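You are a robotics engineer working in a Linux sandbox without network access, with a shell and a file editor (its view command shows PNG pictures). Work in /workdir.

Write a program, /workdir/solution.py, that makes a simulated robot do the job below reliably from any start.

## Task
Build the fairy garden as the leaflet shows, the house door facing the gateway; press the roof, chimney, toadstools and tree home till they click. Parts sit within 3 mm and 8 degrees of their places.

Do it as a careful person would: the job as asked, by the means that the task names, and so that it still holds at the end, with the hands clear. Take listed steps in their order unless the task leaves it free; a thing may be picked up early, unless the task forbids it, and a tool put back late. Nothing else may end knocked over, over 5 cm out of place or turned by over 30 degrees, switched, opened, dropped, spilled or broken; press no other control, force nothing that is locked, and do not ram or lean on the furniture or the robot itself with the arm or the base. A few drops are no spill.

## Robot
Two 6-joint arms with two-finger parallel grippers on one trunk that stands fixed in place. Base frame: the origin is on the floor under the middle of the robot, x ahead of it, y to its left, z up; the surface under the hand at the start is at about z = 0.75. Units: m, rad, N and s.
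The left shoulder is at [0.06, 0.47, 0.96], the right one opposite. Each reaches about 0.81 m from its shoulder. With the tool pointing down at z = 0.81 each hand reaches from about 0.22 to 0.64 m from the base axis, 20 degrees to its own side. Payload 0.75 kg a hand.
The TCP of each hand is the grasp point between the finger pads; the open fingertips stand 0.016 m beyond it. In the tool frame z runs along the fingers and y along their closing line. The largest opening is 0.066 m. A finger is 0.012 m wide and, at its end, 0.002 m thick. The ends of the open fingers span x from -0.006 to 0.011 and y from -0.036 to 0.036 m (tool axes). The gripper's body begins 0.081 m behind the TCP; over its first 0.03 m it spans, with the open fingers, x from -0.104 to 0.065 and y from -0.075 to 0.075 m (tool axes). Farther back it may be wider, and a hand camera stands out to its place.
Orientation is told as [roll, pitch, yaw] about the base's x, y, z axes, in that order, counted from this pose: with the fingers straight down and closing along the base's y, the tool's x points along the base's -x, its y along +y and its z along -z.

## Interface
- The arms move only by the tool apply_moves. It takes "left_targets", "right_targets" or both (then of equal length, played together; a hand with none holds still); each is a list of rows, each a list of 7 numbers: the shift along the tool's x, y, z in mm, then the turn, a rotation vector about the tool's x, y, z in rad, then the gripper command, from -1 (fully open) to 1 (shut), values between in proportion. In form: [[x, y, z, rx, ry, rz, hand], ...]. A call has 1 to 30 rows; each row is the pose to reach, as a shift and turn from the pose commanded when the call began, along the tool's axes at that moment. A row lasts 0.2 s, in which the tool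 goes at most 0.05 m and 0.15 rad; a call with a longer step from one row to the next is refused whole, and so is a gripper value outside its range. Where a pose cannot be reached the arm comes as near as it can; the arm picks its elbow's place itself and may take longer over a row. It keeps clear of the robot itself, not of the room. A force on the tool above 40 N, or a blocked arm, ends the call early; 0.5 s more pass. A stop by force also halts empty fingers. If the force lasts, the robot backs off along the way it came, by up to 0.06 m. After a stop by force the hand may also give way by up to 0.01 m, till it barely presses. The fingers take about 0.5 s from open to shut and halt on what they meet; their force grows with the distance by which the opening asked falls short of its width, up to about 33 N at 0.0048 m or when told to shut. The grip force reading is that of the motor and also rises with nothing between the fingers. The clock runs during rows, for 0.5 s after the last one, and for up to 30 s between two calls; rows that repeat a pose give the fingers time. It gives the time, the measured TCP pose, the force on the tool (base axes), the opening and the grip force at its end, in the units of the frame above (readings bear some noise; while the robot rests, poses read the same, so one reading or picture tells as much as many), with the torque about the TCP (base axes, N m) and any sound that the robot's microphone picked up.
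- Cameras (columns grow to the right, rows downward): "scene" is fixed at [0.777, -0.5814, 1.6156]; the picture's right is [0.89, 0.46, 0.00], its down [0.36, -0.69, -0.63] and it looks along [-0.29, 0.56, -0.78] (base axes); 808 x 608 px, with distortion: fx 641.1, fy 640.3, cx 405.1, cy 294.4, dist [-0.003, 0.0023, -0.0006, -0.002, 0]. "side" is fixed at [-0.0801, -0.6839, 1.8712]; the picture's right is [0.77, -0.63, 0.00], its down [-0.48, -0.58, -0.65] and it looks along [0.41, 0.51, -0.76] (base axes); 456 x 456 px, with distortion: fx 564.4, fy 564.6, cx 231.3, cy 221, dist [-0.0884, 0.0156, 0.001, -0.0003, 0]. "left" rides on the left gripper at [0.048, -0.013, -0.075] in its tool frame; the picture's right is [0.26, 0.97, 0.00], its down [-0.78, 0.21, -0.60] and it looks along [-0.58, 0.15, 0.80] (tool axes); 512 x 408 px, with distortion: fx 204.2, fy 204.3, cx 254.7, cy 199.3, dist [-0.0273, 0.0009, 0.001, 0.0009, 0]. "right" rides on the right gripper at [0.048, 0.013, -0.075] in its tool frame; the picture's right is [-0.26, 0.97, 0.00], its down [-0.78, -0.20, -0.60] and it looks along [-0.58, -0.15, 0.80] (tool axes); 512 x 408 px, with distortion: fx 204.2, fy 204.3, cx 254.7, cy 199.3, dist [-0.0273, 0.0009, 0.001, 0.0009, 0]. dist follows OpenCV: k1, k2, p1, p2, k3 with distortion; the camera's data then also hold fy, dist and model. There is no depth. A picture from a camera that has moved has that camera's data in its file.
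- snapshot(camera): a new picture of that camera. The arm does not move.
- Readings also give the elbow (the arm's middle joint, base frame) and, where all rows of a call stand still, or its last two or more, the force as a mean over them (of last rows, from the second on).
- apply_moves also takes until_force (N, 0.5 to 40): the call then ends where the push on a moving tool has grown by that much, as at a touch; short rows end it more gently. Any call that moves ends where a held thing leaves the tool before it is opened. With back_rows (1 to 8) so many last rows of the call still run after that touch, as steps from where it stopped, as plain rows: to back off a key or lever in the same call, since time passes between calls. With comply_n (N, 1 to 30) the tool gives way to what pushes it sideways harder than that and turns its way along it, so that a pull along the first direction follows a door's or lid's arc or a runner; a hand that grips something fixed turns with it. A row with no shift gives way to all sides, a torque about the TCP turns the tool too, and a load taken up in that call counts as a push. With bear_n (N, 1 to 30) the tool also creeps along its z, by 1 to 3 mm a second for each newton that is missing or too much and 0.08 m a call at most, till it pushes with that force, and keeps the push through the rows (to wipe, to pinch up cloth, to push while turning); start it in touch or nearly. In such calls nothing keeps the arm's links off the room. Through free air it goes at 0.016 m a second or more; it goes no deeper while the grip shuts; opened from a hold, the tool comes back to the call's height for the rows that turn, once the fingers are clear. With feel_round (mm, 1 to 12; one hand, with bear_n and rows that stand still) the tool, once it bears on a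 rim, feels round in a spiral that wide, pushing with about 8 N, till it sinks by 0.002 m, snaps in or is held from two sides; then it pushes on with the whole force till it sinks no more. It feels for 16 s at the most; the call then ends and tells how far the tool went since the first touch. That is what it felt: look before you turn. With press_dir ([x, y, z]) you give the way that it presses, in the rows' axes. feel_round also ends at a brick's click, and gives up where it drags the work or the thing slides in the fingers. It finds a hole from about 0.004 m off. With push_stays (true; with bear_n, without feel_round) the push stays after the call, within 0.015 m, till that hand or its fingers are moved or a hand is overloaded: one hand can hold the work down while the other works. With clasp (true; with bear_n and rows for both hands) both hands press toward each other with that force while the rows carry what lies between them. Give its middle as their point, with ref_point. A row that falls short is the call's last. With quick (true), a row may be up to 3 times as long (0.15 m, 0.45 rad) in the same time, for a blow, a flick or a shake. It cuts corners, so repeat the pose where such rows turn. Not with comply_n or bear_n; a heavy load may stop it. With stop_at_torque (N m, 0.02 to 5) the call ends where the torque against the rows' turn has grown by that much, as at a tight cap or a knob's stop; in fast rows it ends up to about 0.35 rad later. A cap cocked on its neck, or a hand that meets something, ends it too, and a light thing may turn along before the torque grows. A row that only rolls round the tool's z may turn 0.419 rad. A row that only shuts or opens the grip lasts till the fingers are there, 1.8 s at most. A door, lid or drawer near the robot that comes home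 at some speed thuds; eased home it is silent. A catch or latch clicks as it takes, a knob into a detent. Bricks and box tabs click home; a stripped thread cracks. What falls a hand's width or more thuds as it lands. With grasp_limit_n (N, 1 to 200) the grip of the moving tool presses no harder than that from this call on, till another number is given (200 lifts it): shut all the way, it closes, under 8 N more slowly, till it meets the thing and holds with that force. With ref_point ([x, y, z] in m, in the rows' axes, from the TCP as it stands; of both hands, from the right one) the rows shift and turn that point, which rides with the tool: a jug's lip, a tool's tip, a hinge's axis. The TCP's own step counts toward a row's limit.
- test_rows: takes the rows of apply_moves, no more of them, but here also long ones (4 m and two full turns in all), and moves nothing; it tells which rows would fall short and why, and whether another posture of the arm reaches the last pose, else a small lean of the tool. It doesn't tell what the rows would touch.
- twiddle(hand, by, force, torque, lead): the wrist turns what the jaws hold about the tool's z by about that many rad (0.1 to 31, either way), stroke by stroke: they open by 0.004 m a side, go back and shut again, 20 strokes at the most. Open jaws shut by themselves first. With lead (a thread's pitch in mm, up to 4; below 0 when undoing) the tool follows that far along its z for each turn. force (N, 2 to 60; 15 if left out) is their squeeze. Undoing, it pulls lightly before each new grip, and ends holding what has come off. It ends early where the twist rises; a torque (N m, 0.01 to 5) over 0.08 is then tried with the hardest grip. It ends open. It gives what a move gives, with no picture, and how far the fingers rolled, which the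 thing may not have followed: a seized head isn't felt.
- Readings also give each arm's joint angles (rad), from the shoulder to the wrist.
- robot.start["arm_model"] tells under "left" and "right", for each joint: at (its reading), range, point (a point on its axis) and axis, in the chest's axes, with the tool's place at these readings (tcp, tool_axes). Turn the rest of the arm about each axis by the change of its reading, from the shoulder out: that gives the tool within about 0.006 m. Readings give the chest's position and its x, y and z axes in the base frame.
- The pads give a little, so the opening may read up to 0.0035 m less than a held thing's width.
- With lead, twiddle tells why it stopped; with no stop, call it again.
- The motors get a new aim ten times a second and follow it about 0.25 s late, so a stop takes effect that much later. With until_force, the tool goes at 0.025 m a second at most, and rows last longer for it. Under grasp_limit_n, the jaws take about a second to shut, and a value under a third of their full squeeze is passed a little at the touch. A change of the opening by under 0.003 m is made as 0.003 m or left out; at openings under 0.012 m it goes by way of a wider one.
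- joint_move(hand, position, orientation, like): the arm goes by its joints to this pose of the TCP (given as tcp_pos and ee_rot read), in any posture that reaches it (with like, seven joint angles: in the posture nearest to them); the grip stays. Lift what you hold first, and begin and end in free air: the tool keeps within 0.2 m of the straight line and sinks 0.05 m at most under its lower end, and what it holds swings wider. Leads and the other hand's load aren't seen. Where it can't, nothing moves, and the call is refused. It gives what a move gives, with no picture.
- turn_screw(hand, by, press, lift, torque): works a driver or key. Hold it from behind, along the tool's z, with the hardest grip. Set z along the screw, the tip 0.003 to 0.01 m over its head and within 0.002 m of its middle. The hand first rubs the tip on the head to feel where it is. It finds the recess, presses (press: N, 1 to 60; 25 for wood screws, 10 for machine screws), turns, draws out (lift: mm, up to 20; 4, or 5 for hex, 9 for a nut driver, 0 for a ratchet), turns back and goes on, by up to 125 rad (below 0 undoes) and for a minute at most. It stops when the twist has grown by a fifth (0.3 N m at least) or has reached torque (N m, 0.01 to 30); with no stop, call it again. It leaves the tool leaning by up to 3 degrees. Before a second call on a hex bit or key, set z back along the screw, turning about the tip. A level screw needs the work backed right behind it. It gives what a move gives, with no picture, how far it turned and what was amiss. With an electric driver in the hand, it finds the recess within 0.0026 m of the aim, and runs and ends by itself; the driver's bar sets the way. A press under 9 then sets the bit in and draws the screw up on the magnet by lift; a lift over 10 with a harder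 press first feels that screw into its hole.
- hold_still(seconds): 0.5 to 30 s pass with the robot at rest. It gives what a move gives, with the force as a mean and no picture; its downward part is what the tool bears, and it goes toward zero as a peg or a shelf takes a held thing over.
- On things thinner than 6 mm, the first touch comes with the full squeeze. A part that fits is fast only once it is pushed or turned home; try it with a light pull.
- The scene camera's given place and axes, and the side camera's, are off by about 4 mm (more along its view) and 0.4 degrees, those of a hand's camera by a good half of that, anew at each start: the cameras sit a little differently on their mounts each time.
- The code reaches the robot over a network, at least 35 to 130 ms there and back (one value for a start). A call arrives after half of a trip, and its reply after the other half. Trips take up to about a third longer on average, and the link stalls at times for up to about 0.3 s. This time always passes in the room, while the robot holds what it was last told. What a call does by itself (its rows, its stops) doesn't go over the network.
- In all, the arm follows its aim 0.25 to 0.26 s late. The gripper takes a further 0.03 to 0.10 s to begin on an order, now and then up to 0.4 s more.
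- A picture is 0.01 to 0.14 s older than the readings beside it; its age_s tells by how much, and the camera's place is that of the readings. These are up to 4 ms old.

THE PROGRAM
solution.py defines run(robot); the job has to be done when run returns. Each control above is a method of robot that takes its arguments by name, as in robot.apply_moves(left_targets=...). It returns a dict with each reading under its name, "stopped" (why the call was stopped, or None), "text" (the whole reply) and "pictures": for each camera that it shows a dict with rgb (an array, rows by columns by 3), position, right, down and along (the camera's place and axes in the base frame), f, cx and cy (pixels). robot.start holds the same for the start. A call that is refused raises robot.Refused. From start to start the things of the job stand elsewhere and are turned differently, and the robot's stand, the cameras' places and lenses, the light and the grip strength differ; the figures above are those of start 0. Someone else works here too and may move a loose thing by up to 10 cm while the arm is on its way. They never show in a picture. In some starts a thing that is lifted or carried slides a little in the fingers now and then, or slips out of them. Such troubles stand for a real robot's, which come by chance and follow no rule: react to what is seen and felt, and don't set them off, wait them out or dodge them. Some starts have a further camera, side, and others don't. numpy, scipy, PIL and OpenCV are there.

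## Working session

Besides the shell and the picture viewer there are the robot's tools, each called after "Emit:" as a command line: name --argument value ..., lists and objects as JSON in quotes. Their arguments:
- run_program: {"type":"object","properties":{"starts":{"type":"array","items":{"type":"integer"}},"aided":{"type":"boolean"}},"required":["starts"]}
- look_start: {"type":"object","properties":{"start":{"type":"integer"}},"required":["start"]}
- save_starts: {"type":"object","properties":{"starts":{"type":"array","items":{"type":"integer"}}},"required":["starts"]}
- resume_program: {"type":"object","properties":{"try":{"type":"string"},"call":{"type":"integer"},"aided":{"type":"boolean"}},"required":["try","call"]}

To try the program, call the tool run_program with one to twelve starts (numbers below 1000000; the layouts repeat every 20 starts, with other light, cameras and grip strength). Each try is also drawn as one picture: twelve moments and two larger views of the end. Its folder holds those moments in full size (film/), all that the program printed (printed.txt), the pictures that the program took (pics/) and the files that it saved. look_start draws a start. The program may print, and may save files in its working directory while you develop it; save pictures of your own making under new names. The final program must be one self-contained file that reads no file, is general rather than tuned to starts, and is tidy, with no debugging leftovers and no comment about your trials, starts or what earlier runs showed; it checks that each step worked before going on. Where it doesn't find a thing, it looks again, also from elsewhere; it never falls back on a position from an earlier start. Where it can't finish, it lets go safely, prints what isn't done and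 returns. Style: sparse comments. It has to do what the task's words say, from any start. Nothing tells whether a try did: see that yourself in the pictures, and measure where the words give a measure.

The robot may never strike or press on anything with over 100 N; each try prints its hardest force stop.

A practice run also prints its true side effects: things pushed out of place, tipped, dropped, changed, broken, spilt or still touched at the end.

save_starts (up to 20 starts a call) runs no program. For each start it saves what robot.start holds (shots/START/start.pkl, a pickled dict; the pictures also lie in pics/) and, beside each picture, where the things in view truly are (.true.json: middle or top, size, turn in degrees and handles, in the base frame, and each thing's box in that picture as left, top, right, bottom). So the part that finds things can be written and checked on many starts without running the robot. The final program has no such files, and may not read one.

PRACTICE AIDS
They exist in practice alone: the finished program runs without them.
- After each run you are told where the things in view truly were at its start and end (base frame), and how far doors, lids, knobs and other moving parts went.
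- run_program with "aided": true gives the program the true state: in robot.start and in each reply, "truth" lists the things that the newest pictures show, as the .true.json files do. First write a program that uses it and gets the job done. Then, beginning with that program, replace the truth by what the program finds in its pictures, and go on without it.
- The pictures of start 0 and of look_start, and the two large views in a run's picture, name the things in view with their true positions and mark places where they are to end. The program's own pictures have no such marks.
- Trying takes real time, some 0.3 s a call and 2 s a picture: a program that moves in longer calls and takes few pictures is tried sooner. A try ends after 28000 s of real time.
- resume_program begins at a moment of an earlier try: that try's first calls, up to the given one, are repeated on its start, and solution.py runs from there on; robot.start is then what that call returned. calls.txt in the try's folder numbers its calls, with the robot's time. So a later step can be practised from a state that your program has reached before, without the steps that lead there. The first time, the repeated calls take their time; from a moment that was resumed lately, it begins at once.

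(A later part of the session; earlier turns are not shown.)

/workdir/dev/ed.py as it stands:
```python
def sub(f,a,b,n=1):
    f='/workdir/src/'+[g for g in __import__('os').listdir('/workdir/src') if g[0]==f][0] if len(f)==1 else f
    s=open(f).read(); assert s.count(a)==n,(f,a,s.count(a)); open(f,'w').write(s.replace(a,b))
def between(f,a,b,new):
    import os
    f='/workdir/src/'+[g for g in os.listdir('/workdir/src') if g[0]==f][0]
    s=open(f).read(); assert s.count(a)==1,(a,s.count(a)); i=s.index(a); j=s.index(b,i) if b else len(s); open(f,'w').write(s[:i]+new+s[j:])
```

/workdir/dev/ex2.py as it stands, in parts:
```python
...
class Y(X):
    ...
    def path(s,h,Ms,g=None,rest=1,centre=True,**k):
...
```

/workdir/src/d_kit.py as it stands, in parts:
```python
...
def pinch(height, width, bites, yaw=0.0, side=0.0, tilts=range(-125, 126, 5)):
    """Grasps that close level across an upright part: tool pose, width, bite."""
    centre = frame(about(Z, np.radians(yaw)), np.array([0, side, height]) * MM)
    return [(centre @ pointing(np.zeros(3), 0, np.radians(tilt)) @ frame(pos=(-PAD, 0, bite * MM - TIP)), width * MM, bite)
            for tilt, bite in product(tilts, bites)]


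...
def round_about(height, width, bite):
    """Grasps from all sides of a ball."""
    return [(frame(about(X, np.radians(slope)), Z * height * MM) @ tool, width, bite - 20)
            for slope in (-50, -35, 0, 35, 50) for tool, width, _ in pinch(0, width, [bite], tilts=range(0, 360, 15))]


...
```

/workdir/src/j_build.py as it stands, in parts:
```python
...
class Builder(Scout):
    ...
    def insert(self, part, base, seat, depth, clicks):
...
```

```bash
cd /workdir && cat src/e_arm.py src/f_room.py
```

```text
# ---------------------------------------------------------------- arms

SAG = np.array([0, 2.7, 3.3, 12, 3, 0]) / 1000
PLAY = np.array([4.5, 11.5, 8, 3, 3, 3]) / 1000
STEP = 3 * MM
STIFFNESS = np.array([72, 230, 235, 37, 68, 11])
# one standard deviation of the joints' zero, their give under gravity, and the camera's mounting
FLAWS = np.r_[0.03, 0.01, 0.01, 0.05, 0.03, 0.05, 1e-5, 0.001, 0.001, 0.004, 0.004, 0.003, [0.002] * 3, [0.004] * 3]


class Mishap(Exception):
    """A step didn't go as planned."""


class Arm:
    """One arm: keeps track of the commanded pose, and makes up for the joints' zero, sag and friction."""

    def __init__(self, robot, hand):
        self.robot, self.hand = robot, hand
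        self.flaws, self.bias, self.way, self.grip = np.zeros(len(FLAWS)), np.zeros(6), np.zeros(6), -1.0
        self.clicked = False
        self.note(robot.start)
        self.command = forward(hand, self.q)
        self.mount = inverse(self.command) @ camera_pose(robot.start["pictures"][hand])

    def note(self, reply):
        hand = self.hand
        self.clicked |= any(sound in str(reply.get("heard")) for sound in ("snap", "click"))
        q = np.delete(reply[hand + "_joint angles"], 2) * ((-1, 1, 1, -1, 1, -1) if hand == "left" else 1)
        rot = Rotation.from_euler("xyz", reply[hand + "_ee_rot"]).as_matrix()
        weight = np.array([3.5] * 3 + [0.6] * 3)
        slope = jacobian(hand, q) * weight[:, None]
        off = gap(forward(hand, q), frame(rot @ DOWN, reply[hand + "_tcp_pos"])) * weight
        self.q = q + np.linalg.solve(slope.T @ slope + np.eye(6), slope.T @ off)
        self.width, self.force = reply[hand + "_width"], np.array(reply[hand + "_wrist_force"])

    def error(self, q, flaws=None):
        flaws, bias = (self.flaws, self.bias) if flaws is None else (flaws, 0)
        return bias + flaws[:6] + flaws[6:12] * weight_load(self.hand, q)

    def camera(self, q, flaws=None):
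        mount = twisted(self.mount, (self.flaws if flaws is None else flaws)[12:])
        return forward(self.hand, q + self.error(q, flaws)) @ mount

    def correct(self, change):
        """Takes note that, about here, the tool truly is at change @ pose."""
        slope = jacobian(self.hand, self.joints)
        self.bias = self.bias + np.linalg.solve(slope, gap(self.pose, change @ self.pose))

    @property
    def joints(self):
        return self.q + self.error(self.q)

    @property
    def pose(self):
        return forward(self.hand, self.joints)

    def send(self, poses, **options):
        """Commands these poses, with more rows between those that lie too far apart."""
        if not np.all(np.isfinite(poses)):
            raise Mishap("out of reach")
        rows = []
        for before, pose in zip([self.command, *poses], poses):
            change = gap(before, pose)
            count = int(max(norm(change[:3]) / 0.048, norm(change[3:]) / 0.145)) + 1
            rows += [twisted(before, change * (k + 1) / count) for k in range(count)]
        for batch in (np.array(rows[k:k + 30]) for k in range(0, len(rows), 30)):
            steps = inverse(self.command) @ batch
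            targets = np.column_stack([steps[:, :3, 3] / MM, rotvec(steps[:, :3, :3]), np.full(len(steps), self.grip)])
            try:
                reply = self.robot.apply_moves(**{self.hand + "_targets": targets.tolist()}, **options)
            except self.robot.Refused as refusal:
                raise Mishap(str(refusal)) from refusal
            self.note(reply)
            self.command = batch[-1]
            short = np.array(re.findall(r"short by ([\d.]+) m and ([\d.]+) rad", reply["text"]), float).reshape(-1, 2)
            if reply["stopped"] or np.any(short > (0.008, 0.06)):
                self.way = np.zeros(6)
                self.command = self.order(self.q)
                raise Mishap(reply["stopped"] or "a move fell short")

    def order(self, q):
        return forward(self.hand, q - SAG * weight_load(self.hand, q) + PLAY * self.way)

    def follow(self, path, learn=0.6, ease=(0.5, 0.8, 0.94, 1), forces=np.zeros((1, 3))):
        """Moves through these true joint angles, leaning on with the forces, which are spread over the rows.

        In free air, learn tells how far the result corrects the command."""
        if not np.all(np.isfinite(path)):
            raise Mishap("out of reach")
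        goals = np.vstack([self.q, path - self.error(path - self.error(path))])
        goals = np.vstack([goals[:-1], goals[-2] + np.outer(ease, goals[-1] - goals[-2])])
        give, poses = forces @ jacobian(self.hand, self.q)[:3] / STIFFNESS, []
        for k, (before, goal) in enumerate(zip(goals, goals[1:])):
            self.way = np.clip(self.way + (goal - before) / 0.0005, -1, 1)
            poses.append(self.order(goal + give[min(k, len(give) - 1)]))
        self.send(poses)
        self.command = twisted(self.command, learn * gap(self.command, self.order(self.q)))

    def relax(self):
        """Stays put, and no longer leans on anything."""
        self.way = np.zeros(6)
        self.send([self.order(self.q)])

    def between(self, start, end, speed=1.0):
        """Joint angles at an even pace from start to end."""
        if not np.all(np.isfinite(end)):
            raise Mishap("out of reach")
        ends = forward(self.hand, start + np.linspace(0, 1, 9)[:, None] * (end - start))
        steps = np.array([gap(a, b) for a, b in zip(ends, ends[1:])])
        count = int(8 * max(norm(steps[:, :3]).max() / 0.036, norm(steps[:, 3:]).max() / 0.115) / speed) + 1
        return start + np.arange(1, count + 1)[:, None] / count * (end - start)

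    def line(self, start, end, step=0.025):
        change = gap(start, end)
        count = int(max(norm(change[:3]) / step, norm(change[3:]) / 0.1)) + 1
        return solve(self.hand, np.array([twisted(start, change * (k + 1) / count) for k in range(count)]))

    def go(self, pose, step=0.025, **options):
        self.follow(self.line(self.pose, pose, step), **options)

    def swing(self, pose):
        self.follow(self.between(self.joints, solve(self.hand, pose)))

    def creep(self, held, goal, way, step, steer=0.7):
        """One short step along the way; the wrist, which has little friction, steers the held frame toward the goal."""
        pose = self.pose
        now, wrist = (pose @ held)[:3, 3], place(pose, -PALM * Z)[0]
        off, lever = goal[:3, 3] - now, now - wrist
        swing = steer * np.cross(lever, off - way * (off @ lever) / (way @ lever)) / (lever @ lever)
        change = np.linalg.solve(jacobian(self.hand, self.joints), np.r_[way * step + np.cross(swing, pose[:3, 3] - wrist), swing])
        orders = solve(self.hand, self.command) + change
        orders[0] = self.q[0] + change[0] + PLAY[0] * np.clip(change[0] / 0.001, -1, 1)
        self.send([forward(self.hand, orders)])

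    def approach(self, held, goal, way=-Z):
        """Creeps along the way till the held frame is at the goal."""
        def left():
            return (goal - self.pose @ held)[:3, 3] @ way

        count = max(1, round(left() / STEP))
        for k in range(count):
            self.creep(held, goal, way, min(left() / (count - k), 1.4 * STEP), 0.5 if k else 0.8)

    def press(self, forces, most):
        """Presses down harder and harder, till a click is heard or the hand has sunk by most."""
        start = self.pose[2, 3]
        for force in forces:
            if self.clicked or start - self.pose[2, 3] > most:
                break
            self.follow(self.joints[None], learn=0, ease=(1, 1, 1), forces=np.outer((0.85, 1), -force * Z))
            log("  press", force, (start - self.pose[2, 3]) / MM, self.force, self.clicked)  # dev
        self.relax()

    def open(self, width):
        """Sets the opening that the next moves carry."""
        self.grip = float(np.clip(1 - 2 * width / OPEN, -1, 1))

    def fingers(self, width):
        self.open(width)
        self.send([self.command])

    def screens(self):
        pose = self.pose
        return [(FINGER, pose @ frame(np.diag([1.0, side, 1]), side * self.width / 2 * Y)) for side in (1, -1)] + [(BODY, pose)]


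def camera_spread(view, pose, shift, turning):
    """A thing's apparent motion when the camera is that far off."""
    return spread(shift, turning, view.pose[:3, 3] - pose[:3, 3])


def calibrate(arms, sightings, marks):
    """Fits both arms' flaws and the landmarks' poses to sightings (hand, readings, landmark, camera in its frame, weight)."""
    count = len(FLAWS)

    def unpack(x):
        moves = x[2 * count:].reshape(-1, 3) * (0.01, 0.01, 0.05)
        return x[:2 * count].reshape(2, count) * FLAWS, np.array(
            [twisted(pose, np.r_[dx, dy, 0, 0, 0, yaw]) for pose, (dx, dy, yaw) in zip(marks, moves)])

    groups = [[np.array(column) for column in zip(*(s[1:] for s in sightings if s[0] == hand))] for hand in HANDS]

    def misfit(x):
        flaws, poses = unpack(x)
        out = [x]
        for hand, flaw, group in zip(HANDS, flaws, groups):
            if group:
                q, mark, seen, weight = group
                off = seen @ inverse(arms[hand].camera(q, flaw)) @ poses[mark]
                out.append(np.einsum("nij,nj->ni", weight, np.c_[off[:, :3, 3], rotvec(off[:, :3, :3])]).ravel())
        return np.concatenate(out)

    start = np.concatenate([arms[hand].flaws / FLAWS for hand in HANDS] + [np.zeros(3 * len(marks))])
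    result = least_squares(misfit, start, loss="soft_l1", f_scale=3, max_nfev=8)
    flaws, poses = unpack(result.x)
    for hand, flaw in zip(HANDS, flaws):
        arms[hand].flaws = flaw
    return list(poses)


def sighting_weight(view, fit):
    """Turns a landmark's misfit, in its own frame, into standard deviations."""
    slack = camera_spread(view, fit.pose, 0.0002, 0.001)
    info = fit.info + np.diag([1e2] * 3 + [1.0] * 3)
    return np.linalg.cholesky(np.linalg.inv(np.linalg.inv(info) + slack @ slack.T)).T @ np.kron(np.eye(2), fit.pose[:3, :3])


# ---------------------------------------------------------------- planning

ORIGIN, CELLS, MARGINS = np.array([0.0, -0.85]), (1000, 1600), np.array([1, 4, 9])
FURNITURE = [box((0, 0.187), (-0.85, 0.75), [TABLE + 0.085]), box((0, 1), (0.6, 0.75), [2]), box((0.88, 1), (-0.85, 0.75), [2])]
# joint, sign, where it begins to be awkward, where it gives out
JOINT_LIMITS = np.array([(1, 1, 1.0, 1.17), (2, -1, -1.0, -0.52), (2, 1, 2.4, 2.75), (3, 1, 1.2, 2.4), (3, -1, 1.2, 2.4),
                         (4, -1, -0.75, -0.3), (4, 1, 1.95, 2.14), (5, 1, 1.7, 2.9), (5, -1, 1.7, 2.9)])
BLOCKED, BACK = 20.0, 0.04
PARKED = {hand: solve(hand, pointing([0.3, side * 0.36, 0.98], -side * 0.4, 0.1)) for hand, side in zip(HANDS, (1, -1))}


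def strain(q):
    """How awkward a posture is, by the joints' limits and the wrist's nearness to the trunk; infinite where it can't be had."""
    joint, sign, soft, hard = JOINT_LIMITS.T
    reach = UPPER * np.sin(q[..., 1:2] + BEND) + FORE * np.sin(q[..., 1:2] + q[..., 2:3])
    trunk = np.hypot(SHOULDER["left"][0] + reach * np.cos(q[..., :1]), SHOULDER["left"][1] - reach * np.sin(np.abs(q[..., :1])))
    share = np.concatenate([(q[..., joint.astype(int)] * sign - soft) / (hard - soft), (0.19 - trunk) / 0.055], -1)
    share = np.nan_to_num(share, nan=2)
    return np.sum(np.where(share < 1, np.maximum(share, 0) ** 2, np.inf), -1)


def bulk(hand, q, opening, load=np.zeros((0, 3)), every=1):
    """Points over the forearm, the gripper and its load."""
    points, _, tool = links(hand, q)
    spine = points[..., 2:3, :] + np.linspace(0, 1, 8)[:, None] * (points[..., 3:4, :] - points[..., 2:3, :])
    return np.concatenate([place(tool, np.vstack([skin(opening)[::every], load])),
                           *(spine + 0.033 * way for way in (X, -X, Y, -Y, -Z))], -2)


class Room:
    """Height maps in mm of convex solids, widened by each of the margins."""

    def __init__(self, solids):
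        maps = [np.zeros(CELLS, np.uint8) for _ in MARGINS]
        for solid in sorted([*solids, *FURNITURE], key=lambda points: points[:, 2].max()):
            hull = cv2.convexHull(np.round((solid[:, :2] - ORIGIN) / MM).astype(np.int32)[:, ::-1].copy())
            top = int(np.clip(round((solid[:, 2].max() - TABLE) / MM), 0, 255))
            for heights, margin in zip(maps, MARGINS):
                cv2.fillConvexPoly(heights, hull, top)
                cv2.polylines(heights, [hull], True, top, int(2 * margin))
        self.maps = cv2.merge(maps)

    def sunk(self, points):
        """How many mm the points lie under the surface, for each margin."""
        row, column = (np.clip((points[..., k] - ORIGIN[k]) / MM + 0.5, 0, CELLS[k] - 1).astype(int) for k in range(2))
        return self.maps[row, column] - ((points[..., 2:] - TABLE) / MM).astype(np.float32)

    def crowding(self, tools, openings):
        care = np.clip(-SKIN[:, 2:] / 0.04, 0, 1) * MARGINS
        sunk = self.sunk(place(tools, skin(openings))) + care.astype(np.float32)
        tight, near, far = sunk.max(-2).T
        blocked = BLOCKED + tight + 0.2 * np.sum(sunk[..., 0] > 1, -1)
        return np.where(tight > 1, blocked, 0) + np.clip(near / 4, 0, 1) + 0.4 * np.clip(far / 4, 0, 1)


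def opening_for(width):
    return np.minimum(width + 13 * MM, OPEN)


def backed(tools, by):
    return tools @ frame(pos=-by * Z)


def tool_costs(hand, tools, openings, room):
    """For each of the tool's poses, the cost of coming along the fingers and leaving upward, or the reverse."""
    costs = np.full(tools.shape[:-2], np.inf)
    upright = (np.abs(tools[..., 2, 1]) < 0.48) & (tools[..., 2, 2] < -0.4)
    tools, openings = tools[upright], np.broadcast_to(openings, costs.shape)[upright]
    cost = np.max([strain(solve(hand, spot)) for spot in (tools, backed(tools, BACK), shifted(tools, 0.025 * Z))], 0)
    cost += 0.8 * np.arccos(np.clip(-tools[:, 2, 2], -1, 1)) ** 2 + 4 * np.abs(tools[:, 2, 1])
    able = np.flatnonzero(cost < np.inf)
    for chunk in np.array_split(able, len(able) // 200 + 1) if len(able) else ():
        cost[chunk] += room.crowding(tools[chunk], openings[chunk])
    costs[upright] = cost
    return costs


def grasp_costs(hand, kind, pose, room):
    grasps, widths, shallow = kind.grasps
    return tool_costs(hand, pose @ grasps, opening_for(widths), room) + shallow / 2


class Move:
    """A hand's grasp of a part; the tool comes to it off by the slant. Without a spot, the part goes to its place."""

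    def __init__(self, cost, hand, grasp, width, opening, slant=np.eye(4), spots=None):
        self.cost, self.hand, self.grasp, self.width = cost, hand, grasp, width
        self.opening, self.slant, self.spots = opening, slant, spots


def plain_move(hand, kind, taking, leaving):
    """The best grasp, given the grasps' costs where the part is taken and where it is left."""
    total = taking + (leaving.min(0) if kind.even else leaving)
    turn_index, variant = np.unravel_index(total.argmin(), total.shape)
    grasps, widths, _ = kind.grasps
    return Move(total.min(), hand, grasps[turn_index, variant], widths[variant], opening_for(widths[variant]))


def wedged_move(hand, kind, pose, taking, room):
    """For a part that lies hard against something: searches round the plain grasps, with less opening."""
    random, count = np.random.default_rng(0), 1500
    grasps, widths, _ = kind.grasps
    options = np.argwhere(taking <= min(np.sort(taking, None)[:400].max(), 1e6))
    if not len(options):
        return Move(np.inf, hand, None, None, None)
    options, knobs = options[random.integers(len(options), size=count)], np.zeros((count, 7))
    for scatter in (0.8, 0.4, 0.25, 0.15):
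        knobs = np.clip(knobs + scatter * random.normal(size=knobs.shape), -1, 1)
        plain, width = grasps[tuple(options.T)], widths[options[:, 1]]
        opening = np.minimum(width + (9 + 4 * knobs[:, 6]) * MM, OPEN)
        shift = np.c_[3.5 * MM * knobs[:, 0], ((opening - width) / 2 - 1.5 * MM) * knobs[:, 1], MM * (knobs[:, 2] - 1)]
        slant = frame(turn(0.14 * knobs[:, 3:6]), shift + 0.011 * Z) @ frame(pos=-0.011 * Z)
        costs = tool_costs(hand, pose @ plain @ slant, opening, room) + 0.3 * np.sum(knobs[:, :6] ** 2, 1) - 0.3 * knobs[:, 6]
        best = np.argsort(costs)[np.arange(count) % 20]
        options, knobs = options[best], knobs[best]
    return Move(costs[best[0]], hand, plain[best[0]], width[best[0]], opening[best[0]], slant[best[0]])


def raking(shape, pose, room):
    """Where the fingertips get lowest behind a part, to draw it the way that is clearest: cost, hand, tool's pose, way."""
    random, count = np.random.default_rng(0), 8000
    corners, middle, ways = place(pose, shape.corners), place(pose, shape.middle)[0], level(polygon(1, 24), 0)
    swept = corners * (1, 1, 0) + (TABLE + 0.005) * Z + np.array([6, 12, 20, 30])[:, None, None, None] * MM * ways[:, None]
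    outward = unit(middle - SHOULDER["left" if middle[1] > 0 else "right"])
    way = ways[np.argmin((room.sunk(swept) > 0).mean((0, 2, 3)) + 0.01 * ways @ outward)]
    tips = middle * (1, 1, 0) - np.outer(random.uniform(0, ((middle - corners) @ way).max() + 0.008, count), way)
    tips[:, 2] = random.uniform(TABLE + 0.004, corners[:, 2].max(), count)
    turned = pointing(tips, random.uniform(0, 2 * np.pi, count), random.uniform(-0.9, 0.9, count))
    tools = turned @ frame(about(X, random.uniform(-0.3, 0.3, count))) @ frame(pos=(-PAD, 0, -TIP))
    points = place(inverse(pose) @ tools, skin(0)[SKIN[:, 2] > -0.005])
    tools = tools[np.array([shape.depth(each).max() for each in points]) < 1.5 * MM]
    costs = np.array([tool_costs(hand, tools, 0, room) for hand in HANDS])
    height = place(tools, skin(0))[..., 2].min(1) - corners[:, 2].max()
    hand, best = np.unravel_index(np.argmin(costs + 1500 * height), costs.shape)
    return costs[hand, best], HANDS[hand], tools[best], way


def raised(hand, q, by):
    """The tool that much higher, leaning outward as far as the reach demands."""
    _, axes, tool = links(hand, q)
    options = solve(hand, frame(about(axes[1], -np.arange(0, 0.7, 0.07)) @ tool[:3, :3], tool[:3, 3] + by * Z))
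    able = options[strain(options) < max(1.5, strain(q) + 0.1)]
    return able[0] if len(able) else q - by / 0.5 * np.eye(6)[1]


def route(arm, goal, room, neighbour, load):
    """Joint angles that lead up, across and down to the goal, as low as keeps clear of the room and the other arm.

    The risk, which comes first, sums by how many mm the margins are infringed along the way."""
    hand, best = arm.hand, (np.inf, None, None)
    ends, outward = np.array([arm.joints, goal]), np.eye(6)[0] * (0.3 if hand == "left" else -0.3)
    lowest = bulk(hand, ends, arm.width, load)[..., 2].min(-1) - TABLE
    for detour, height in product(range(4), (0, 0.05, 0.075, 0.1, 0.13, 0.17, 0.22)):
        up, down = (raised(hand, q, height - low) if height > low + 0.005 else q for q, low in zip(ends, lowest))
        stops = [ends[0], up, *([], [down + outward], [up + outward], [PARKED[hand]])[detour], down, goal]
        legs, risk = [], 0.0
        for k, (start, end) in enumerate(zip(stops, stops[1:])):
            if norm(end - start) > 1e-6:
                legs.append(arm.between(start, end))
                points = bulk(hand, np.linspace(start, end, 2 * len(legs[-1]) + 1)[1:], arm.width, load, 2)
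                sunk = room.sunk(points).max(1)
                risk += np.clip(sunk[:, 2] + 15 if 0 < k < len(stops) - 2 else sunk[:, 0], 0, 20).sum()
                near = np.maximum(0.028 - neighbour.query(points[:, ::3], distance_upper_bound=0.028)[0].min(1), 0)
                risk += np.sum((near / 0.003) ** 2)
        path = np.vstack(legs or [goal])
        best = min(best, (risk + 0.3 * len(path), risk, path), key=lambda option: option[0])
        if risk == 0:
            break
    return best[1:]
```

```bash
cd /workdir && python - <<'E'
import sys; sys.path.insert(0,'dev')
from ed import *
sub('d','for slope in (-50, -35, 0, 35, 50) for tool, width, _ in pinch(0, width, [bite], tilts=range(0, 360, 15))]','for slope in (-50, -35, 0, 35, 50) for tool, _, _ in pinch(0, width, [bite], tilts=range(0, 360, 15))]')
sub('d','Z * height * MM) @ tool, width, bite - 20)\n            for slope','Z * height * MM) @ tool, width * MM, bite - 20)\n            for slope')
from src import *
for n,k in [(n,k) for n,k,*_ in STEPS]:
    t,w,c=k.grasps
    print(n,t.shape[:2],{(round(a/MM,1),round(b,2)):int(((w==a)&(c==b)).sum()) for a,b in set(zip(w,c))})
E
```

```text
round stone (24, 102) {(np.float64(24.0), np.float64(0.16)): 51, (np.float64(24.0), np.float64(0.0)): 51}
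square stone (4, 102) {(np.float64(22.0), np.float64(0.0)): 51, (np.float64(22.0), np.float64(0.16)): 51}
three-sided stone (3, 204) {(np.float64(24.6), np.float64(0.16)): 102, (np.float64(24.6), np.float64(0.0)): 102}
house (36, 51) {(np.float64(46.0), np.float64(0.0)): 51}
roof (24, 102) {(np.float64(58.0), np.float64(0.0)): 51, (np.float64(58.0), np.float64(0.16)): 51}
chimney (24, 104) {(np.float64(14.8), np.float64(0.0)): 51, (np.float64(14.8), np.float64(0.16)): 51, (np.float64(26.7), np.float64(1.68)): 2}
tall stalk (24, 206) {(np.float64(14.8), np.float64(0.0)): 102, (np.float64(54.5), np.float64(1.64)): 2, (np.float64(14.8), np.float64(0.16)): 102}
short stalk (24, 206) {(np.float64(14.8), np.float64(0.0)): 102, (np.float64(14.8), np.float64(0.16)): 102, (np.float64(36.5), np.float64(1.64)): 2}
red cap (24, 102) {(np.float64(40.0), np.float64(0.08)): 51, (np.float64(40.0), np.float64(0.0)): 51}
orange cap (24, 102) {(np.float64(29.6), np.float64(0.08)): 51, (np.float64(29.6), np.float64(0.0)): 51}
flower pot (24, 102) {(np.float64(32.0), np.float64(0.0)): 51, (np.float64(32.0), np.float64(0.24)): 51}
tree (24, 290) {(np.float64(12.0), np.float64(0.16)): 99, (np.float64(37.6), np.float64(1.84)): 96, (np.float64(12.0), np.float64(0.0)): 95}
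fence 1 (2, 255) {(np.float64(5.6), np.float64(0.24)): 51, (np.float64(48.6), np.float64(0.48)): 51, (np.float64(5.6), np.float64(0.0)): 51, (np.float64(48.6), np.float64(0.64)): 51, (np.float64(48.6), np.float64(0.84)): 51}
fence 2 (2, 255) {(np.float64(5.6), np.float64(0.24)): 51, (np.float64(48.6), np.float64(0.48)): 51, (np.float64(5.6), np.float64(0.0)): 51, (np.float64(48.6), np.float64(0.64)): 51, (np.float64(48.6), np.float64(0.84)): 51}
fence 3 (2, 255) {(np.float64(5.6), np.float64(0.24)): 51, (np.float64(48.6), np.float64(0.48)): 51, (np.float64(5.6), np.float64(0.0)): 51, (np.float64(48.6), np.float64(0.64)): 51, (np.float64(48.6), np.float64(0.84)): 51}
gateway (2, 215) {(np.float64(7.8), np.float64(0.0)): 51, (np.float64(57.8), np.float64(0.44)): 37, (np.float64(7.8), np.float64(0.24)): 51, (np.float64(57.8), np.float64(0.64)): 38, (np.float64(57.8), np.float64(0.8)): 38}
```

Emit:
run_program --starts '[65,66,67,71,73,75,76,77,78,79]' --aided true

```text
start 65: the program ran to its end; ended at 1215 s after 817 calls; force stops 0; side effects: none; picture: runs/028_start65/film.png
truly, at the start (base frame, m): garden saucer middle [0.545, 0.09, 0.767], turned -90.0 degrees; pot house middle [0.715, -0.307, 0.777], turned -48.0 degrees; round stepping stone middle [0.383, -0.226, 0.758], turned -165.0 degrees; square stepping stone middle [0.492, -0.107, 0.758], turned -6.0 degrees; three-sided stepping stone middle [0.512, -0.238, 0.758], turned 20.0 degrees; little flower pot middle [0.584, -0.175, 0.769], turned -87.0 degrees; fence panel middle [0.424, 0.398, 0.78], turned -79.0 degrees; fence panel middle [0.468, 0.407, 0.78], turned -79.0 degrees; fence panel middle [0.513, 0.415, 0.78], turned -79.0 degrees; garden gateway middle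 [0.557, 0.423, 0.798], turned -79.0 degrees; house roof middle [0.662, -0.2, 0.768], turned -161.0 degrees; chimney middle [0.392, 0.459, 0.757], turned 124.0 degrees; tall stalk middle [0.368, 0.023, 0.757], turned 55.0 degrees; red toadstool cap middle [0.554, -0.103, 0.76], turned -68.0 degrees; short stalk middle [0.486, 0.242, 0.757], turned 146.0 degrees; orange toadstool cap middle [0.423, -0.131, 0.759], turned -52.0 degrees
truly, at the end (base frame, m): garden saucer middle [0.353, 0.015, 0.767], turned -93.0 degrees; pot house middle [0.413, 0.037, 0.798], turned -87.0 degrees; round stepping stone middle [0.357, 0.04, 0.779], turned -62.0 degrees; square stepping stone middle [0.32, 0.038, 0.779], turned -2.0 degrees; three-sided stepping stone middle [0.291, 0.017, 0.779], turned -93.0 degrees; little flower pot middle [0.324, -0.028, 0.79], turned -101.0 degrees; fence panel middle [0.275, -0.049, 0.79], turned -50.0 degrees; fence panel middle [0.326, -0.082, 0.79], turned -16.0 degrees; fence panel middle [0.29, 0.093, 0.79], turned -141.0 degrees; garden gateway middle [0.256, 0.018, 0.808], turned -93.0 degrees; house roof middle [0.413, 0.037, 0.837], turned -172.0 degrees; chimney middle [0.413, 0.037, 0.861], turned 3.0 degrees; tall stalk middle [0.421, -0.03, 0.799], turned -76.0 degrees; red toadstool cap middle [0.421, -0.03, 0.83], turned -40.0 degrees; short stalk middle [0.382, -0.068, 0.79], turned 176.0 degrees; orange toadstool cap middle [0.382, -0.068, 0.811], turned 20.0 degrees

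start 66: the program ran to its end; ended at 1596 s after 1045 calls; force stops 0; side effects: none; picture: runs/028_start66/film.png
truly, at the start (base frame, m): garden saucer middle [0.541, 0.053, 0.767], turned -92.0 degrees; pot house middle [0.621, -0.237, 0.777], turned -85.0 degrees; round stepping stone middle [0.735, -0.29, 0.758], turned 21.0 degrees; square stepping stone middle [0.426, -0.228, 0.758], turned 105.0 degrees; three-sided stepping stone middle [0.397, -0.137, 0.758], turned -64.0 degrees; little flower pot middle [0.334, -0.068, 0.769], turned -14.0 degrees; fence panel middle [0.392, 0.347, 0.78], turned -88.0 degrees; fence panel middle [0.437, 0.348, 0.78], turned -88.0 degrees; fence panel middle [0.482, 0.35, 0.78], turned -88.0 degrees; garden gateway middle [0.527, 0.351, 0.798], turned -88.0 degrees; house roof middle [0.648, -0.131, 0.773], turned 135.0 degrees; chimney middle [0.691, 0.277, 0.756], turned -68.0 degrees; tall stalk middle [0.5, 0.435, 0.757], turned -34.0 degrees; red toadstool cap middle [0.411, -0.321, 0.76], turned 135.0 degrees; short stalk middle [0.345, 0.084, 0.757], turned -33.0 degrees; orange toadstool cap middle [0.515, -0.26, 0.759], turned 77.0 degrees
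truly, at the end (base frame, m): garden saucer middle [0.352, 0.02, 0.767], turned -89.0 degrees; pot house middle [0.41, 0.045, 0.798], turned -83.0 degrees; round stepping stone middle [0.354, 0.045, 0.779], turned 53.0 degrees; square stepping stone middle [0.318, 0.041, 0.779], turned 1.0 degrees; three-sided stepping stone middle [0.284, 0.022, 0.779], turned 30.0 degrees; little flower pot middle [0.326, -0.026, 0.79], turned -103.0 degrees; fence panel middle [0.277, -0.049, 0.79], turned -48.0 degrees; fence panel middle [0.45, 0.239, 0.788], turned 95.0 degrees; fence panel middle [0.283, 0.094, 0.79], turned -138.0 degrees; garden gateway middle [0.255, 0.017, 0.808], turned -89.0 degrees; house roof middle [0.41, 0.045, 0.837], turned 59.0 degrees; chimney middle [0.41, 0.045, 0.861], turned 37.0 degrees; tall stalk middle [0.422, -0.022, 0.799], turned 177.0 degrees; red toadstool cap middle [0.422, -0.022, 0.83], turned 85.0 degrees; short stalk middle [0.385, -0.062, 0.79], turned 152.0 degrees; orange toadstool cap middle [0.385, -0.062, 0.811], turned 154.0 degrees

start 67: the program ran to its end; ended at 1154 s after 788 calls; force stops 0; side effects: none; picture: runs/028_start67/film.png
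truly, at the start (base frame, m): garden saucer middle [0.556, 0.056, 0.767], turned -91.0 degrees; pot house middle [0.73, -0.238, 0.777], turned -10.0 degrees; round stepping stone middle [0.343, -0.174, 0.758], turned -155.0 degrees; square stepping stone middle [0.427, -0.115, 0.758], turned -125.0 degrees; three-sided stepping stone middle [0.341, -0.024, 0.758], turned -78.0 degrees; little flower pot middle [0.273, -0.043, 0.769], turned 77.0 degrees; fence panel middle [0.468, 0.336, 0.78], turned -93.0 degrees; fence panel middle [0.513, 0.334, 0.78], turned -93.0 degrees; fence panel middle [0.558, 0.331, 0.78], turned -93.0 degrees; garden gateway middle [0.603, 0.329, 0.798], turned -93.0 degrees; house roof middle [0.537, -0.226, 0.777], turned -60.0 degrees; chimney middle [0.469, 0.433, 0.756], turned 54.0 degrees; tall stalk middle [0.343, 0.144, 0.757], turned -73.0 degrees; red toadstool cap middle [0.338, -0.297, 0.76], turned -15.0 degrees; short stalk middle [0.376, 0.25, 0.757], turned -174.0 degrees; orange toadstool cap middle [0.641, -0.282, 0.759], turned 38.0 degrees
truly, at the end (base frame, m): garden saucer middle [0.35, 0.041, 0.767], turned -94.0 degrees; pot house middle [0.41, 0.062, 0.798], turned -89.0 degrees; round stepping stone middle [0.353, 0.066, 0.779], turned 141.0 degrees; square stepping stone middle [0.317, 0.065, 0.779], turned 85.0 degrees; three-sided stepping stone middle [0.282, 0.049, 0.779], turned 26.0 degrees; little flower pot middle [0.319, -0.003, 0.79], turned 118.0 degrees; fence panel middle [0.269, -0.021, 0.79], turned -52.0 degrees; fence panel middle [0.319, -0.056, 0.79], turned -17.0 degrees; fence panel middle [0.288, 0.121, 0.79], turned -142.0 degrees; garden gateway middle [0.252, 0.046, 0.808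], turned -95.0 degrees; house roof middle [0.41, 0.062, 0.837], turned 31.0 degrees; chimney middle [0.41, 0.062, 0.861], turned 30.0 degrees; tall stalk middle [0.416, -0.007, 0.799], turned -125.0 degrees; red toadstool cap middle [0.416, -0.007, 0.83], turned -80.0 degrees; short stalk middle [0.375, -0.043, 0.79], turned 177.0 degrees; orange toadstool cap middle [0.375, -0.043, 0.811], turned 3.0 degrees

start 71: the program ran to its end; ended at 1237 s after 797 calls; force stops 0; side effects: none; picture: runs/028_start71/film.png
truly, at the start (base frame, m): garden saucer middle [0.578, 0.073, 0.767], turned -91.0 degrees; pot house middle [0.711, -0.194, 0.777], turned -171.0 degrees; round stepping stone middle [0.476, -0.379, 0.758], turned 25.0 degrees; square stepping stone middle [0.537, -0.259, 0.758], turned -145.0 degrees; three-sided stepping stone middle [0.36, -0.175, 0.758], turned -69.0 degrees; little flower pot middle [0.426, -0.102, 0.769], turned 86.0 degrees; fence panel middle [0.498, 0.42, 0.78], turned -94.0 degrees; fence panel middle [0.543, 0.417, 0.78], turned -94.0 degrees; fence panel middle [0.588, 0.414, 0.78], turned -94.0 degrees; garden gateway middle [0.633, 0.411, 0.798], turned -94.0 degrees; house roof middle [0.692, -0.305, 0.768], turned -45.0 degrees; chimney middle [0.509, 0.232, 0.756], turned -109.0 degrees; tall stalk middle [0.396, 0.317, 0.757], turned -31.0 degrees; red toadstool cap middle [0.485, -0.116, 0.76], turned -176.0 degrees; short stalk middle [0.398, 0.164, 0.757], turned 32.0 degrees; orange toadstool cap middle [0.59, -0.14, 0.759], turned -34.0 degrees
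truly, at the end (base frame, m): garden saucer middle [0.349, 0.05, 0.767], turned -93.0 degrees; pot house middle [0.409, 0.071, 0.798], turned -88.0 degrees; round stepping stone middle [0.352, 0.075, 0.779], turned 157.0 degrees; square stepping stone middle [0.316, 0.074, 0.779], turned 87.0 degrees; three-sided stepping stone middle [0.282, 0.058, 0.779], turned 27.0 degrees; little flower pot middle [0.319, 0.006, 0.79], turned 96.0 degrees; fence panel middle [0.27, -0.013, 0.79], turned 128.0 degrees; fence panel middle [0.32, -0.048, 0.79], turned -16.0 degrees; fence panel middle [0.286, 0.129, 0.79], turned -141.0 degrees; garden gateway middle [0.252, 0.054, 0.808], turned -93.0 degrees; house roof middle [0.409, 0.071, 0.837], turned 0.0 degrees; chimney middle [0.409, 0.071, 0.861], turned -162.0 degrees; tall stalk middle [0.416, 0.004, 0.799], turned 176.0 degrees; red toadstool cap middle [0.416, 0.004, 0.83], turned -151.0 degrees; short stalk middle [0.376, -0.034, 0.79], turned -80.0 degrees; orange toadstool cap middle [0.376, -0.034, 0.811], turned -68.0 degrees

start 73: the program ran to its end; ended at 2441 s after 1236 calls; force stops 1, the hardest at 40 N; side effects: garden rack tipped; picture: runs/028_start73/film.png
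truly, at the start (base frame, m): garden saucer middle [0.553, 0.147, 0.767], turned -91.0 degrees; pot house middle [0.314, 0.059, 0.777], turned -17.0 degrees; round stepping stone middle [0.678, -0.274, 0.758], turned 84.0 degrees; square stepping stone middle [0.505, -0.017, 0.758], turned -14.0 degrees; three-sided stepping stone middle [0.393, 0.044, 0.758], turned -87.0 degrees; little flower pot middle [0.429, -0.057, 0.769], turned -151.0 degrees; fence panel middle [0.466, 0.422, 0.78], turned -89.0 degrees; fence panel middle [0.511, 0.422, 0.78], turned -89.0 degrees; fence panel middle [0.556, 0.423, 0.78], turned -89.0 degrees; garden gateway middle [0.601, 0.424, 0.798], turned -89.0 degrees; house roof middle [0.628, -0.189, 0.768], turned 62.0 degrees; chimney middle [0.372, 0.241, 0.756], turned 103.0 degrees; tall stalk middle [0.358, 0.284, 0.757], turned -105.0 degrees; red toadstool cap middle [0.446, -0.199, 0.76], turned 81.0 degrees; short stalk middle [0.394, 0.484, 0.757], turned -123.0 degrees; orange toadstool cap middle [0.289, -0.093, 0.759], turned 96.0 degrees
truly, at the end (base frame, m): garden saucer middle [0.365, 0.02, 0.767], turned -92.0 degrees; pot house middle [0.425, 0.043, 0.798], turned 52.0 degrees; round stepping stone middle [0.368, 0.045, 0.779], turned 112.0 degrees; square stepping stone middle [0.332, 0.042, 0.779], turned -2.0 degrees; three-sided stepping stone middle [0.266, 0.237, 0.758], turned -172.0 degrees; little flower pot middle [0.337, -0.025, 0.79], turned 146.0 degrees; fence panel middle [0.288, -0.046, 0.79], turned -49.0 degrees; fence panel middle [0.34, -0.078, 0.79], turned -14.0 degrees; fence panel middle [0.436, 0.143, 0.753], turned 150.0 degrees; garden gateway middle [0.384, 0.064, 0.817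], turned 78.0 degrees; house roof middle [0.425, 0.043, 0.837], turned 80.0 degrees; chimney middle [0.425, 0.043, 0.861], turned -162.0 degrees; tall stalk middle [0.434, -0.024, 0.799], turned -142.0 degrees; red toadstool cap middle [0.434, -0.024, 0.83], turned -176.0 degrees; short stalk middle [0.395, -0.063, 0.79], turned -137.0 degrees; orange toadstool cap middle [0.395, -0.063, 0.811], turned 64.0 degrees

start 75: the program ran to its end; ended at 1472 s after 1013 calls; force stops 0; side effects: none; picture: runs/028_start75/film.png
truly, at the start (base frame, m): garden saucer middle [0.545, 0.04, 0.767], turned -90.0 degrees; pot house middle [0.735, -0.254, 0.777], turned 81.0 degrees; round stepping stone middle [0.485, -0.361, 0.758], turned -107.0 degrees; square stepping stone middle [0.317, -0.206, 0.758], turned 37.0 degrees; three-sided stepping stone middle [0.554, -0.148, 0.758], turned -75.0 degrees; little flower pot middle [0.395, -0.206, 0.769], turned -145.0 degrees; fence panel middle [0.45, 0.34, 0.78], turned -90.0 degrees; fence panel middle [0.495, 0.34, 0.78], turned -90.0 degrees; fence panel middle [0.54, 0.34, 0.78], turned -90.0 degrees; garden gateway middle [0.585, 0.34, 0.798], turned -90.0 degrees; house roof middle [0.286, -0.068, 0.768], turned -65.0 degrees; chimney middle [0.696, 0.266, 0.756], turned -34.0 degrees; tall stalk middle [0.493, 0.19, 0.757], turned -161.0 degrees; red toadstool cap middle [0.593, -0.322, 0.76], turned -75.0 degrees; short stalk middle [0.46, 0.405, 0.757], turned 150.0 degrees; orange toadstool cap middle [0.518, -0.279, 0.759], turned 58.0 degrees
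truly, at the end (base frame, m): garden saucer middle [0.355, 0.008, 0.767], turned -87.0 degrees; pot house middle [0.413, 0.036, 0.798], turned -115.0 degrees; round stepping stone middle [0.356, 0.033, 0.779], turned -17.0 degrees; square stepping stone middle [0.32, 0.029, 0.779], turned 3.0 degrees; three-sided stepping stone middle [0.294, 0.006, 0.779], turned -88.0 degrees; little flower pot middle [0.331, -0.038, 0.79], turned 143.0 degrees; fence panel middle [0.284, -0.063, 0.79], turned -44.0 degrees; fence panel middle [0.337, -0.091, 0.79], turned -10.0 degrees; fence panel middle [0.285, 0.08, 0.79], turned -135.0 degrees; garden gateway middle [0.259, 0.001, 0.808], turned -88.0 degrees; house roof middle [0.413, 0.036, 0.837], turned -102.0 degrees; chimney middle [0.413, 0.036, 0.861], turned -126.0 degrees; tall stalk middle [0.427, -0.03, 0.799], turned 170.0 degrees; red toadstool cap middle [0.427, -0.03, 0.83], turned 17.0 degrees; short stalk middle [0.391, -0.072, 0.79], turned -100.0 degrees; orange toadstool cap middle [0.391, -0.072, 0.811], turned 1.0 degrees

start 76: the program ran to its end; ended at 1221 s after 856 calls; force stops 0; side effects: none; picture: runs/028_start76/film.png
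truly, at the start (base frame, m): garden saucer middle [0.594, 0.067, 0.767], turned -88.0 degrees; pot house middle [0.33, -0.045, 0.777], turned 112.0 degrees; round stepping stone middle [0.632, -0.156, 0.758], turned -131.0 degrees; square stepping stone middle [0.465, -0.118, 0.758], turned -6.0 degrees; three-sided stepping stone middle [0.627, -0.219, 0.758], turned -166.0 degrees; little flower pot middle [0.762, -0.222, 0.769], turned 93.0 degrees; fence panel middle [0.379, 0.401, 0.78], turned -109.0 degrees; fence panel middle [0.422, 0.386, 0.78], turned -109.0 degrees; fence panel middle [0.464, 0.372, 0.78], turned -109.0 degrees; garden gateway middle [0.507, 0.357, 0.798], turned -109.0 degrees; house roof middle [0.54, -0.121, 0.768], turned -112.0 degrees; chimney middle [0.414, 0.015, 0.756], turned 114.0 degrees; tall stalk middle [0.407, 0.058, 0.757], turned 131.0 degrees; red toadstool cap middle [0.401, -0.295, 0.76], turned 62.0 degrees; short stalk middle [0.412, 0.183, 0.757], turned 34.0 degrees; orange toadstool cap middle [0.653, -0.304, 0.759], turned 178.0 degrees
truly, at the end (base frame, m): garden saucer middle [0.359, 0.03, 0.767], turned -90.0 degrees; pot house middle [0.417, 0.056, 0.798], turned -82.0 degrees; round stepping stone middle [0.361, 0.056, 0.779], turned -163.0 degrees; square stepping stone middle [0.325, 0.052, 0.779], turned 1.0 degrees; three-sided stepping stone middle [0.291, 0.027, 0.779], turned 150.0 degrees; little flower pot middle [0.762, -0.222, 0.769], turned 93.0 degrees; fence panel middle [0.284, -0.038, 0.79], turned -48.0 degrees; fence panel middle [0.337, -0.068, 0.79], turned 167.0 degrees; fence panel middle [0.291, 0.105, 0.79], turned -137.0 degrees; garden gateway middle [0.262, 0.027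, 0.808], turned -90.0 degrees; house roof middle [0.417, 0.056, 0.837], turned -121.0 degrees; chimney middle [0.417, 0.056, 0.861], turned -59.0 degrees; tall stalk middle [0.429, -0.011, 0.799], turned -132.0 degrees; red toadstool cap middle [0.429, -0.011, 0.83], turned -58.0 degrees; short stalk middle [0.392, -0.052, 0.79], turned 180.0 degrees; orange toadstool cap middle [0.392, -0.052, 0.811], turned -108.0 degrees

start 77: the program ran to its end; ended at 1577 s after 1027 calls; force stops 0; side effects: none; picture: runs/028_start77/film.png
truly, at the start (base frame, m): garden saucer middle [0.514, 0.035, 0.767], turned 179.0 degrees; pot house middle [0.568, -0.349, 0.777], turned 99.0 degrees; round stepping stone middle [0.556, -0.165, 0.758], turned -118.0 degrees; square stepping stone middle [0.461, -0.23, 0.758], turned 153.0 degrees; three-sided stepping stone middle [0.3, -0.007, 0.758], turned 101.0 degrees; little flower pot middle [0.4, -0.341, 0.769], turned 139.0 degrees; fence panel middle [0.45, 0.34, 0.78], turned -90.0 degrees; fence panel middle [0.495, 0.34, 0.78], turned -90.0 degrees; fence panel middle [0.54, 0.34, 0.78], turned -90.0 degrees; garden gateway middle [0.585, 0.34, 0.798], turned -90.0 degrees; house roof middle [0.713, -0.328, 0.768], turned -76.0 degrees; chimney middle [0.672, 0.272, 0.756], turned 81.0 degrees; tall stalk middle [0.476, 0.396, 0.757], turned -171.0 degrees; red toadstool cap middle [0.287, -0.088, 0.76], turned -118.0 degrees; short stalk middle [0.604, 0.205, 0.757], turned 78.0 degrees; orange toadstool cap middle [0.396, -0.17, 0.759], turned -89.0 degrees
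truly, at the end (base frame, m): garden saucer middle [0.353, 0.011, 0.767], turned -179.0 degrees; pot house middle [0.38, -0.047, 0.798], turned 162.0 degrees; round stepping stone middle [0.378, 0.01, 0.779], turned -117.0 degrees; square stepping stone middle [0.374, 0.046, 0.779], turned -89.0 degrees; three-sided stepping stone middle [0.356, 0.08, 0.779], turned -59.0 degrees; little flower pot middle [0.309, 0.038, 0.79], turned -100.0 degrees; fence panel middle [0.284, 0.086, 0.79], turned -137.0 degrees; fence panel middle [0.254, 0.033, 0.79], turned -102.0 degrees; fence panel middle [0.427, 0.081, 0.79], turned 133.0 degrees; garden gateway middle [0.35, 0.109, 0.808], turned -179.0 degrees; house roof middle [0.38, -0.047, 0.837], turned -102.0 degrees; chimney middle [0.38, -0.047, 0.861], turned 51.0 degrees; tall stalk middle [0.312, -0.059, 0.799], turned -167.0 degrees; red toadstool cap middle [0.312, -0.059, 0.83], turned 154.0 degrees; short stalk middle [0.272, -0.022, 0.79], turned 62.0 degrees; orange toadstool cap middle [0.272, -0.022, 0.811], turned -89.0 degrees

start 78: the program ran to its end; ended at 1285 s after 927 calls; force stops 0; side effects: none; picture: runs/028_start78/film.png
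truly, at the start (base frame, m): garden saucer middle [0.537, 0.062, 0.767], turned -90.0 degrees; pot house middle [0.553, -0.261, 0.777], turned 55.0 degrees; round stepping stone middle [0.309, -0.311, 0.758], turned 6.0 degrees; square stepping stone middle [0.317, 0.031, 0.758], turned -111.0 degrees; three-sided stepping stone middle [0.356, -0.075, 0.758], turned -82.0 degrees; little flower pot middle [0.556, -0.387, 0.769], turned -36.0 degrees; fence panel middle [0.437, 0.422, 0.78], turned -113.0 degrees; fence panel middle [0.478, 0.404, 0.78], turned -113.0 degrees; fence panel middle [0.52, 0.386, 0.78], turned -113.0 degrees; garden gateway middle [0.561, 0.369, 0.798], turned -113.0 degrees; house roof middle [0.667, -0.154, 0.77], turned -93.0 degrees; chimney middle [0.632, 0.322, 0.756], turned -95.0 degrees; tall stalk middle [0.374, 0.175, 0.757], turned -111.0 degrees; red toadstool cap middle [0.408, -0.148, 0.76], turned -18.0 degrees; short stalk middle [0.703, 0.272, 0.757], turned -70.0 degrees; orange toadstool cap middle [0.525, -0.121, 0.759], turned 134.0 degrees
truly, at the end (base frame, m): garden saucer middle [0.352, 0.023, 0.767], turned -87.0 degrees; pot house middle [0.408, 0.051, 0.798], turned -82.0 degrees; round stepping stone middle [0.353, 0.049, 0.779], turned 115.0 degrees; square stepping stone middle [0.316, 0.044, 0.779], turned 3.0 degrees; three-sided stepping stone middle [0.284, 0.015, 0.779], turned 153.0 degrees; little flower pot middle [0.327, -0.022, 0.79], turned -3.0 degrees; fence panel middle [0.281, -0.048, 0.79], turned 136.0 degrees; fence panel middle [0.335, -0.076, 0.79], turned 170.0 degrees; fence panel middle [0.281, 0.095, 0.79], turned 45.0 degrees; garden gateway middle [0.255, 0.016, 0.808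], turned -87.0 degrees; house roof middle [0.408, 0.051, 0.837], turned 17.0 degrees; chimney middle [0.408, 0.051, 0.861], turned -81.0 degrees; tall stalk middle [0.424, -0.015, 0.799], turned -132.0 degrees; red toadstool cap middle [0.424, -0.015, 0.83], turned 73.0 degrees; short stalk middle [0.389, -0.057, 0.79], turned -177.0 degrees; orange toadstool cap middle [0.389, -0.057, 0.811], turned 107.0 degrees

start 79: the program ran to its end; ended at 1295 s after 874 calls; force stops 0; side effects: none; picture: runs/028_start79/film.png
truly, at the start (base frame, m): garden saucer middle [0.545, 0.09, 0.767], turned -90.0 degrees; pot house middle [0.287, -0.289, 0.777], turned -25.0 degrees; round stepping stone middle [0.639, -0.179, 0.758], turned 17.0 degrees; square stepping stone middle [0.576, -0.174, 0.758], turned 131.0 degrees; three-sided stepping stone middle [0.393, -0.086, 0.758], turned 45.0 degrees; little flower pot middle [0.563, -0.228, 0.769], turned 116.0 degrees; fence panel middle [0.43, 0.434, 0.78], turned -88.0 degrees; fence panel middle [0.475, 0.436, 0.78], turned -88.0 degrees; fence panel middle [0.52, 0.437, 0.78], turned -88.0 degrees; garden gateway middle [0.565, 0.439, 0.798], turned -88.0 degrees; house roof middle [0.46, -0.15, 0.768], turned -8.0 degrees; chimney middle [0.704, 0.176, 0.756], turned -13.0 degrees; tall stalk middle [0.364, 0.109, 0.757], turned 148.0 degrees; red toadstool cap middle [0.287, 0.002, 0.76], turned -11.0 degrees; short stalk middle [0.375, 0.018, 0.757], turned -47.0 degrees; orange toadstool cap middle [0.464, -0.077, 0.759], turned -147.0 degrees
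truly, at the end (base frame, m): garden saucer middle [0.341, 0.01, 0.767], turned -92.0 degrees; pot house middle [0.399, 0.033, 0.798], turned -85.0 degrees; round stepping stone middle [0.345, 0.035, 0.779], turned -17.0 degrees; square stepping stone middle [0.309, 0.034, 0.779], turned 88.0 degrees; three-sided stepping stone middle [0.273, 0.015, 0.779], turned 28.0 degrees; little flower pot middle [0.312, -0.035, 0.79], turned 54.0 degrees; fence panel middle [0.264, -0.055, 0.79], turned -50.0 degrees; fence panel middle [0.315, -0.088, 0.79], turned -16.0 degrees; fence panel middle [0.277, 0.087, 0.79], turned -140.0 degrees; garden gateway middle [0.244, 0.011, 0.808], turned -92.0 degrees; house roof middle [0.399, 0.033, 0.837], turned 56.0 degrees; chimney middle [0.399, 0.033, 0.861], turned -93.0 degrees; tall stalk middle [0.41, -0.035, 0.799], turned -153.0 degrees; red toadstool cap middle [0.41, -0.035, 0.83], turned -12.0 degrees; short stalk middle [0.228, -0.035, 0.757], turned 20.0 degrees; orange toadstool cap middle [0.602, -0.332, 0.759], turned 171.0 degrees
```

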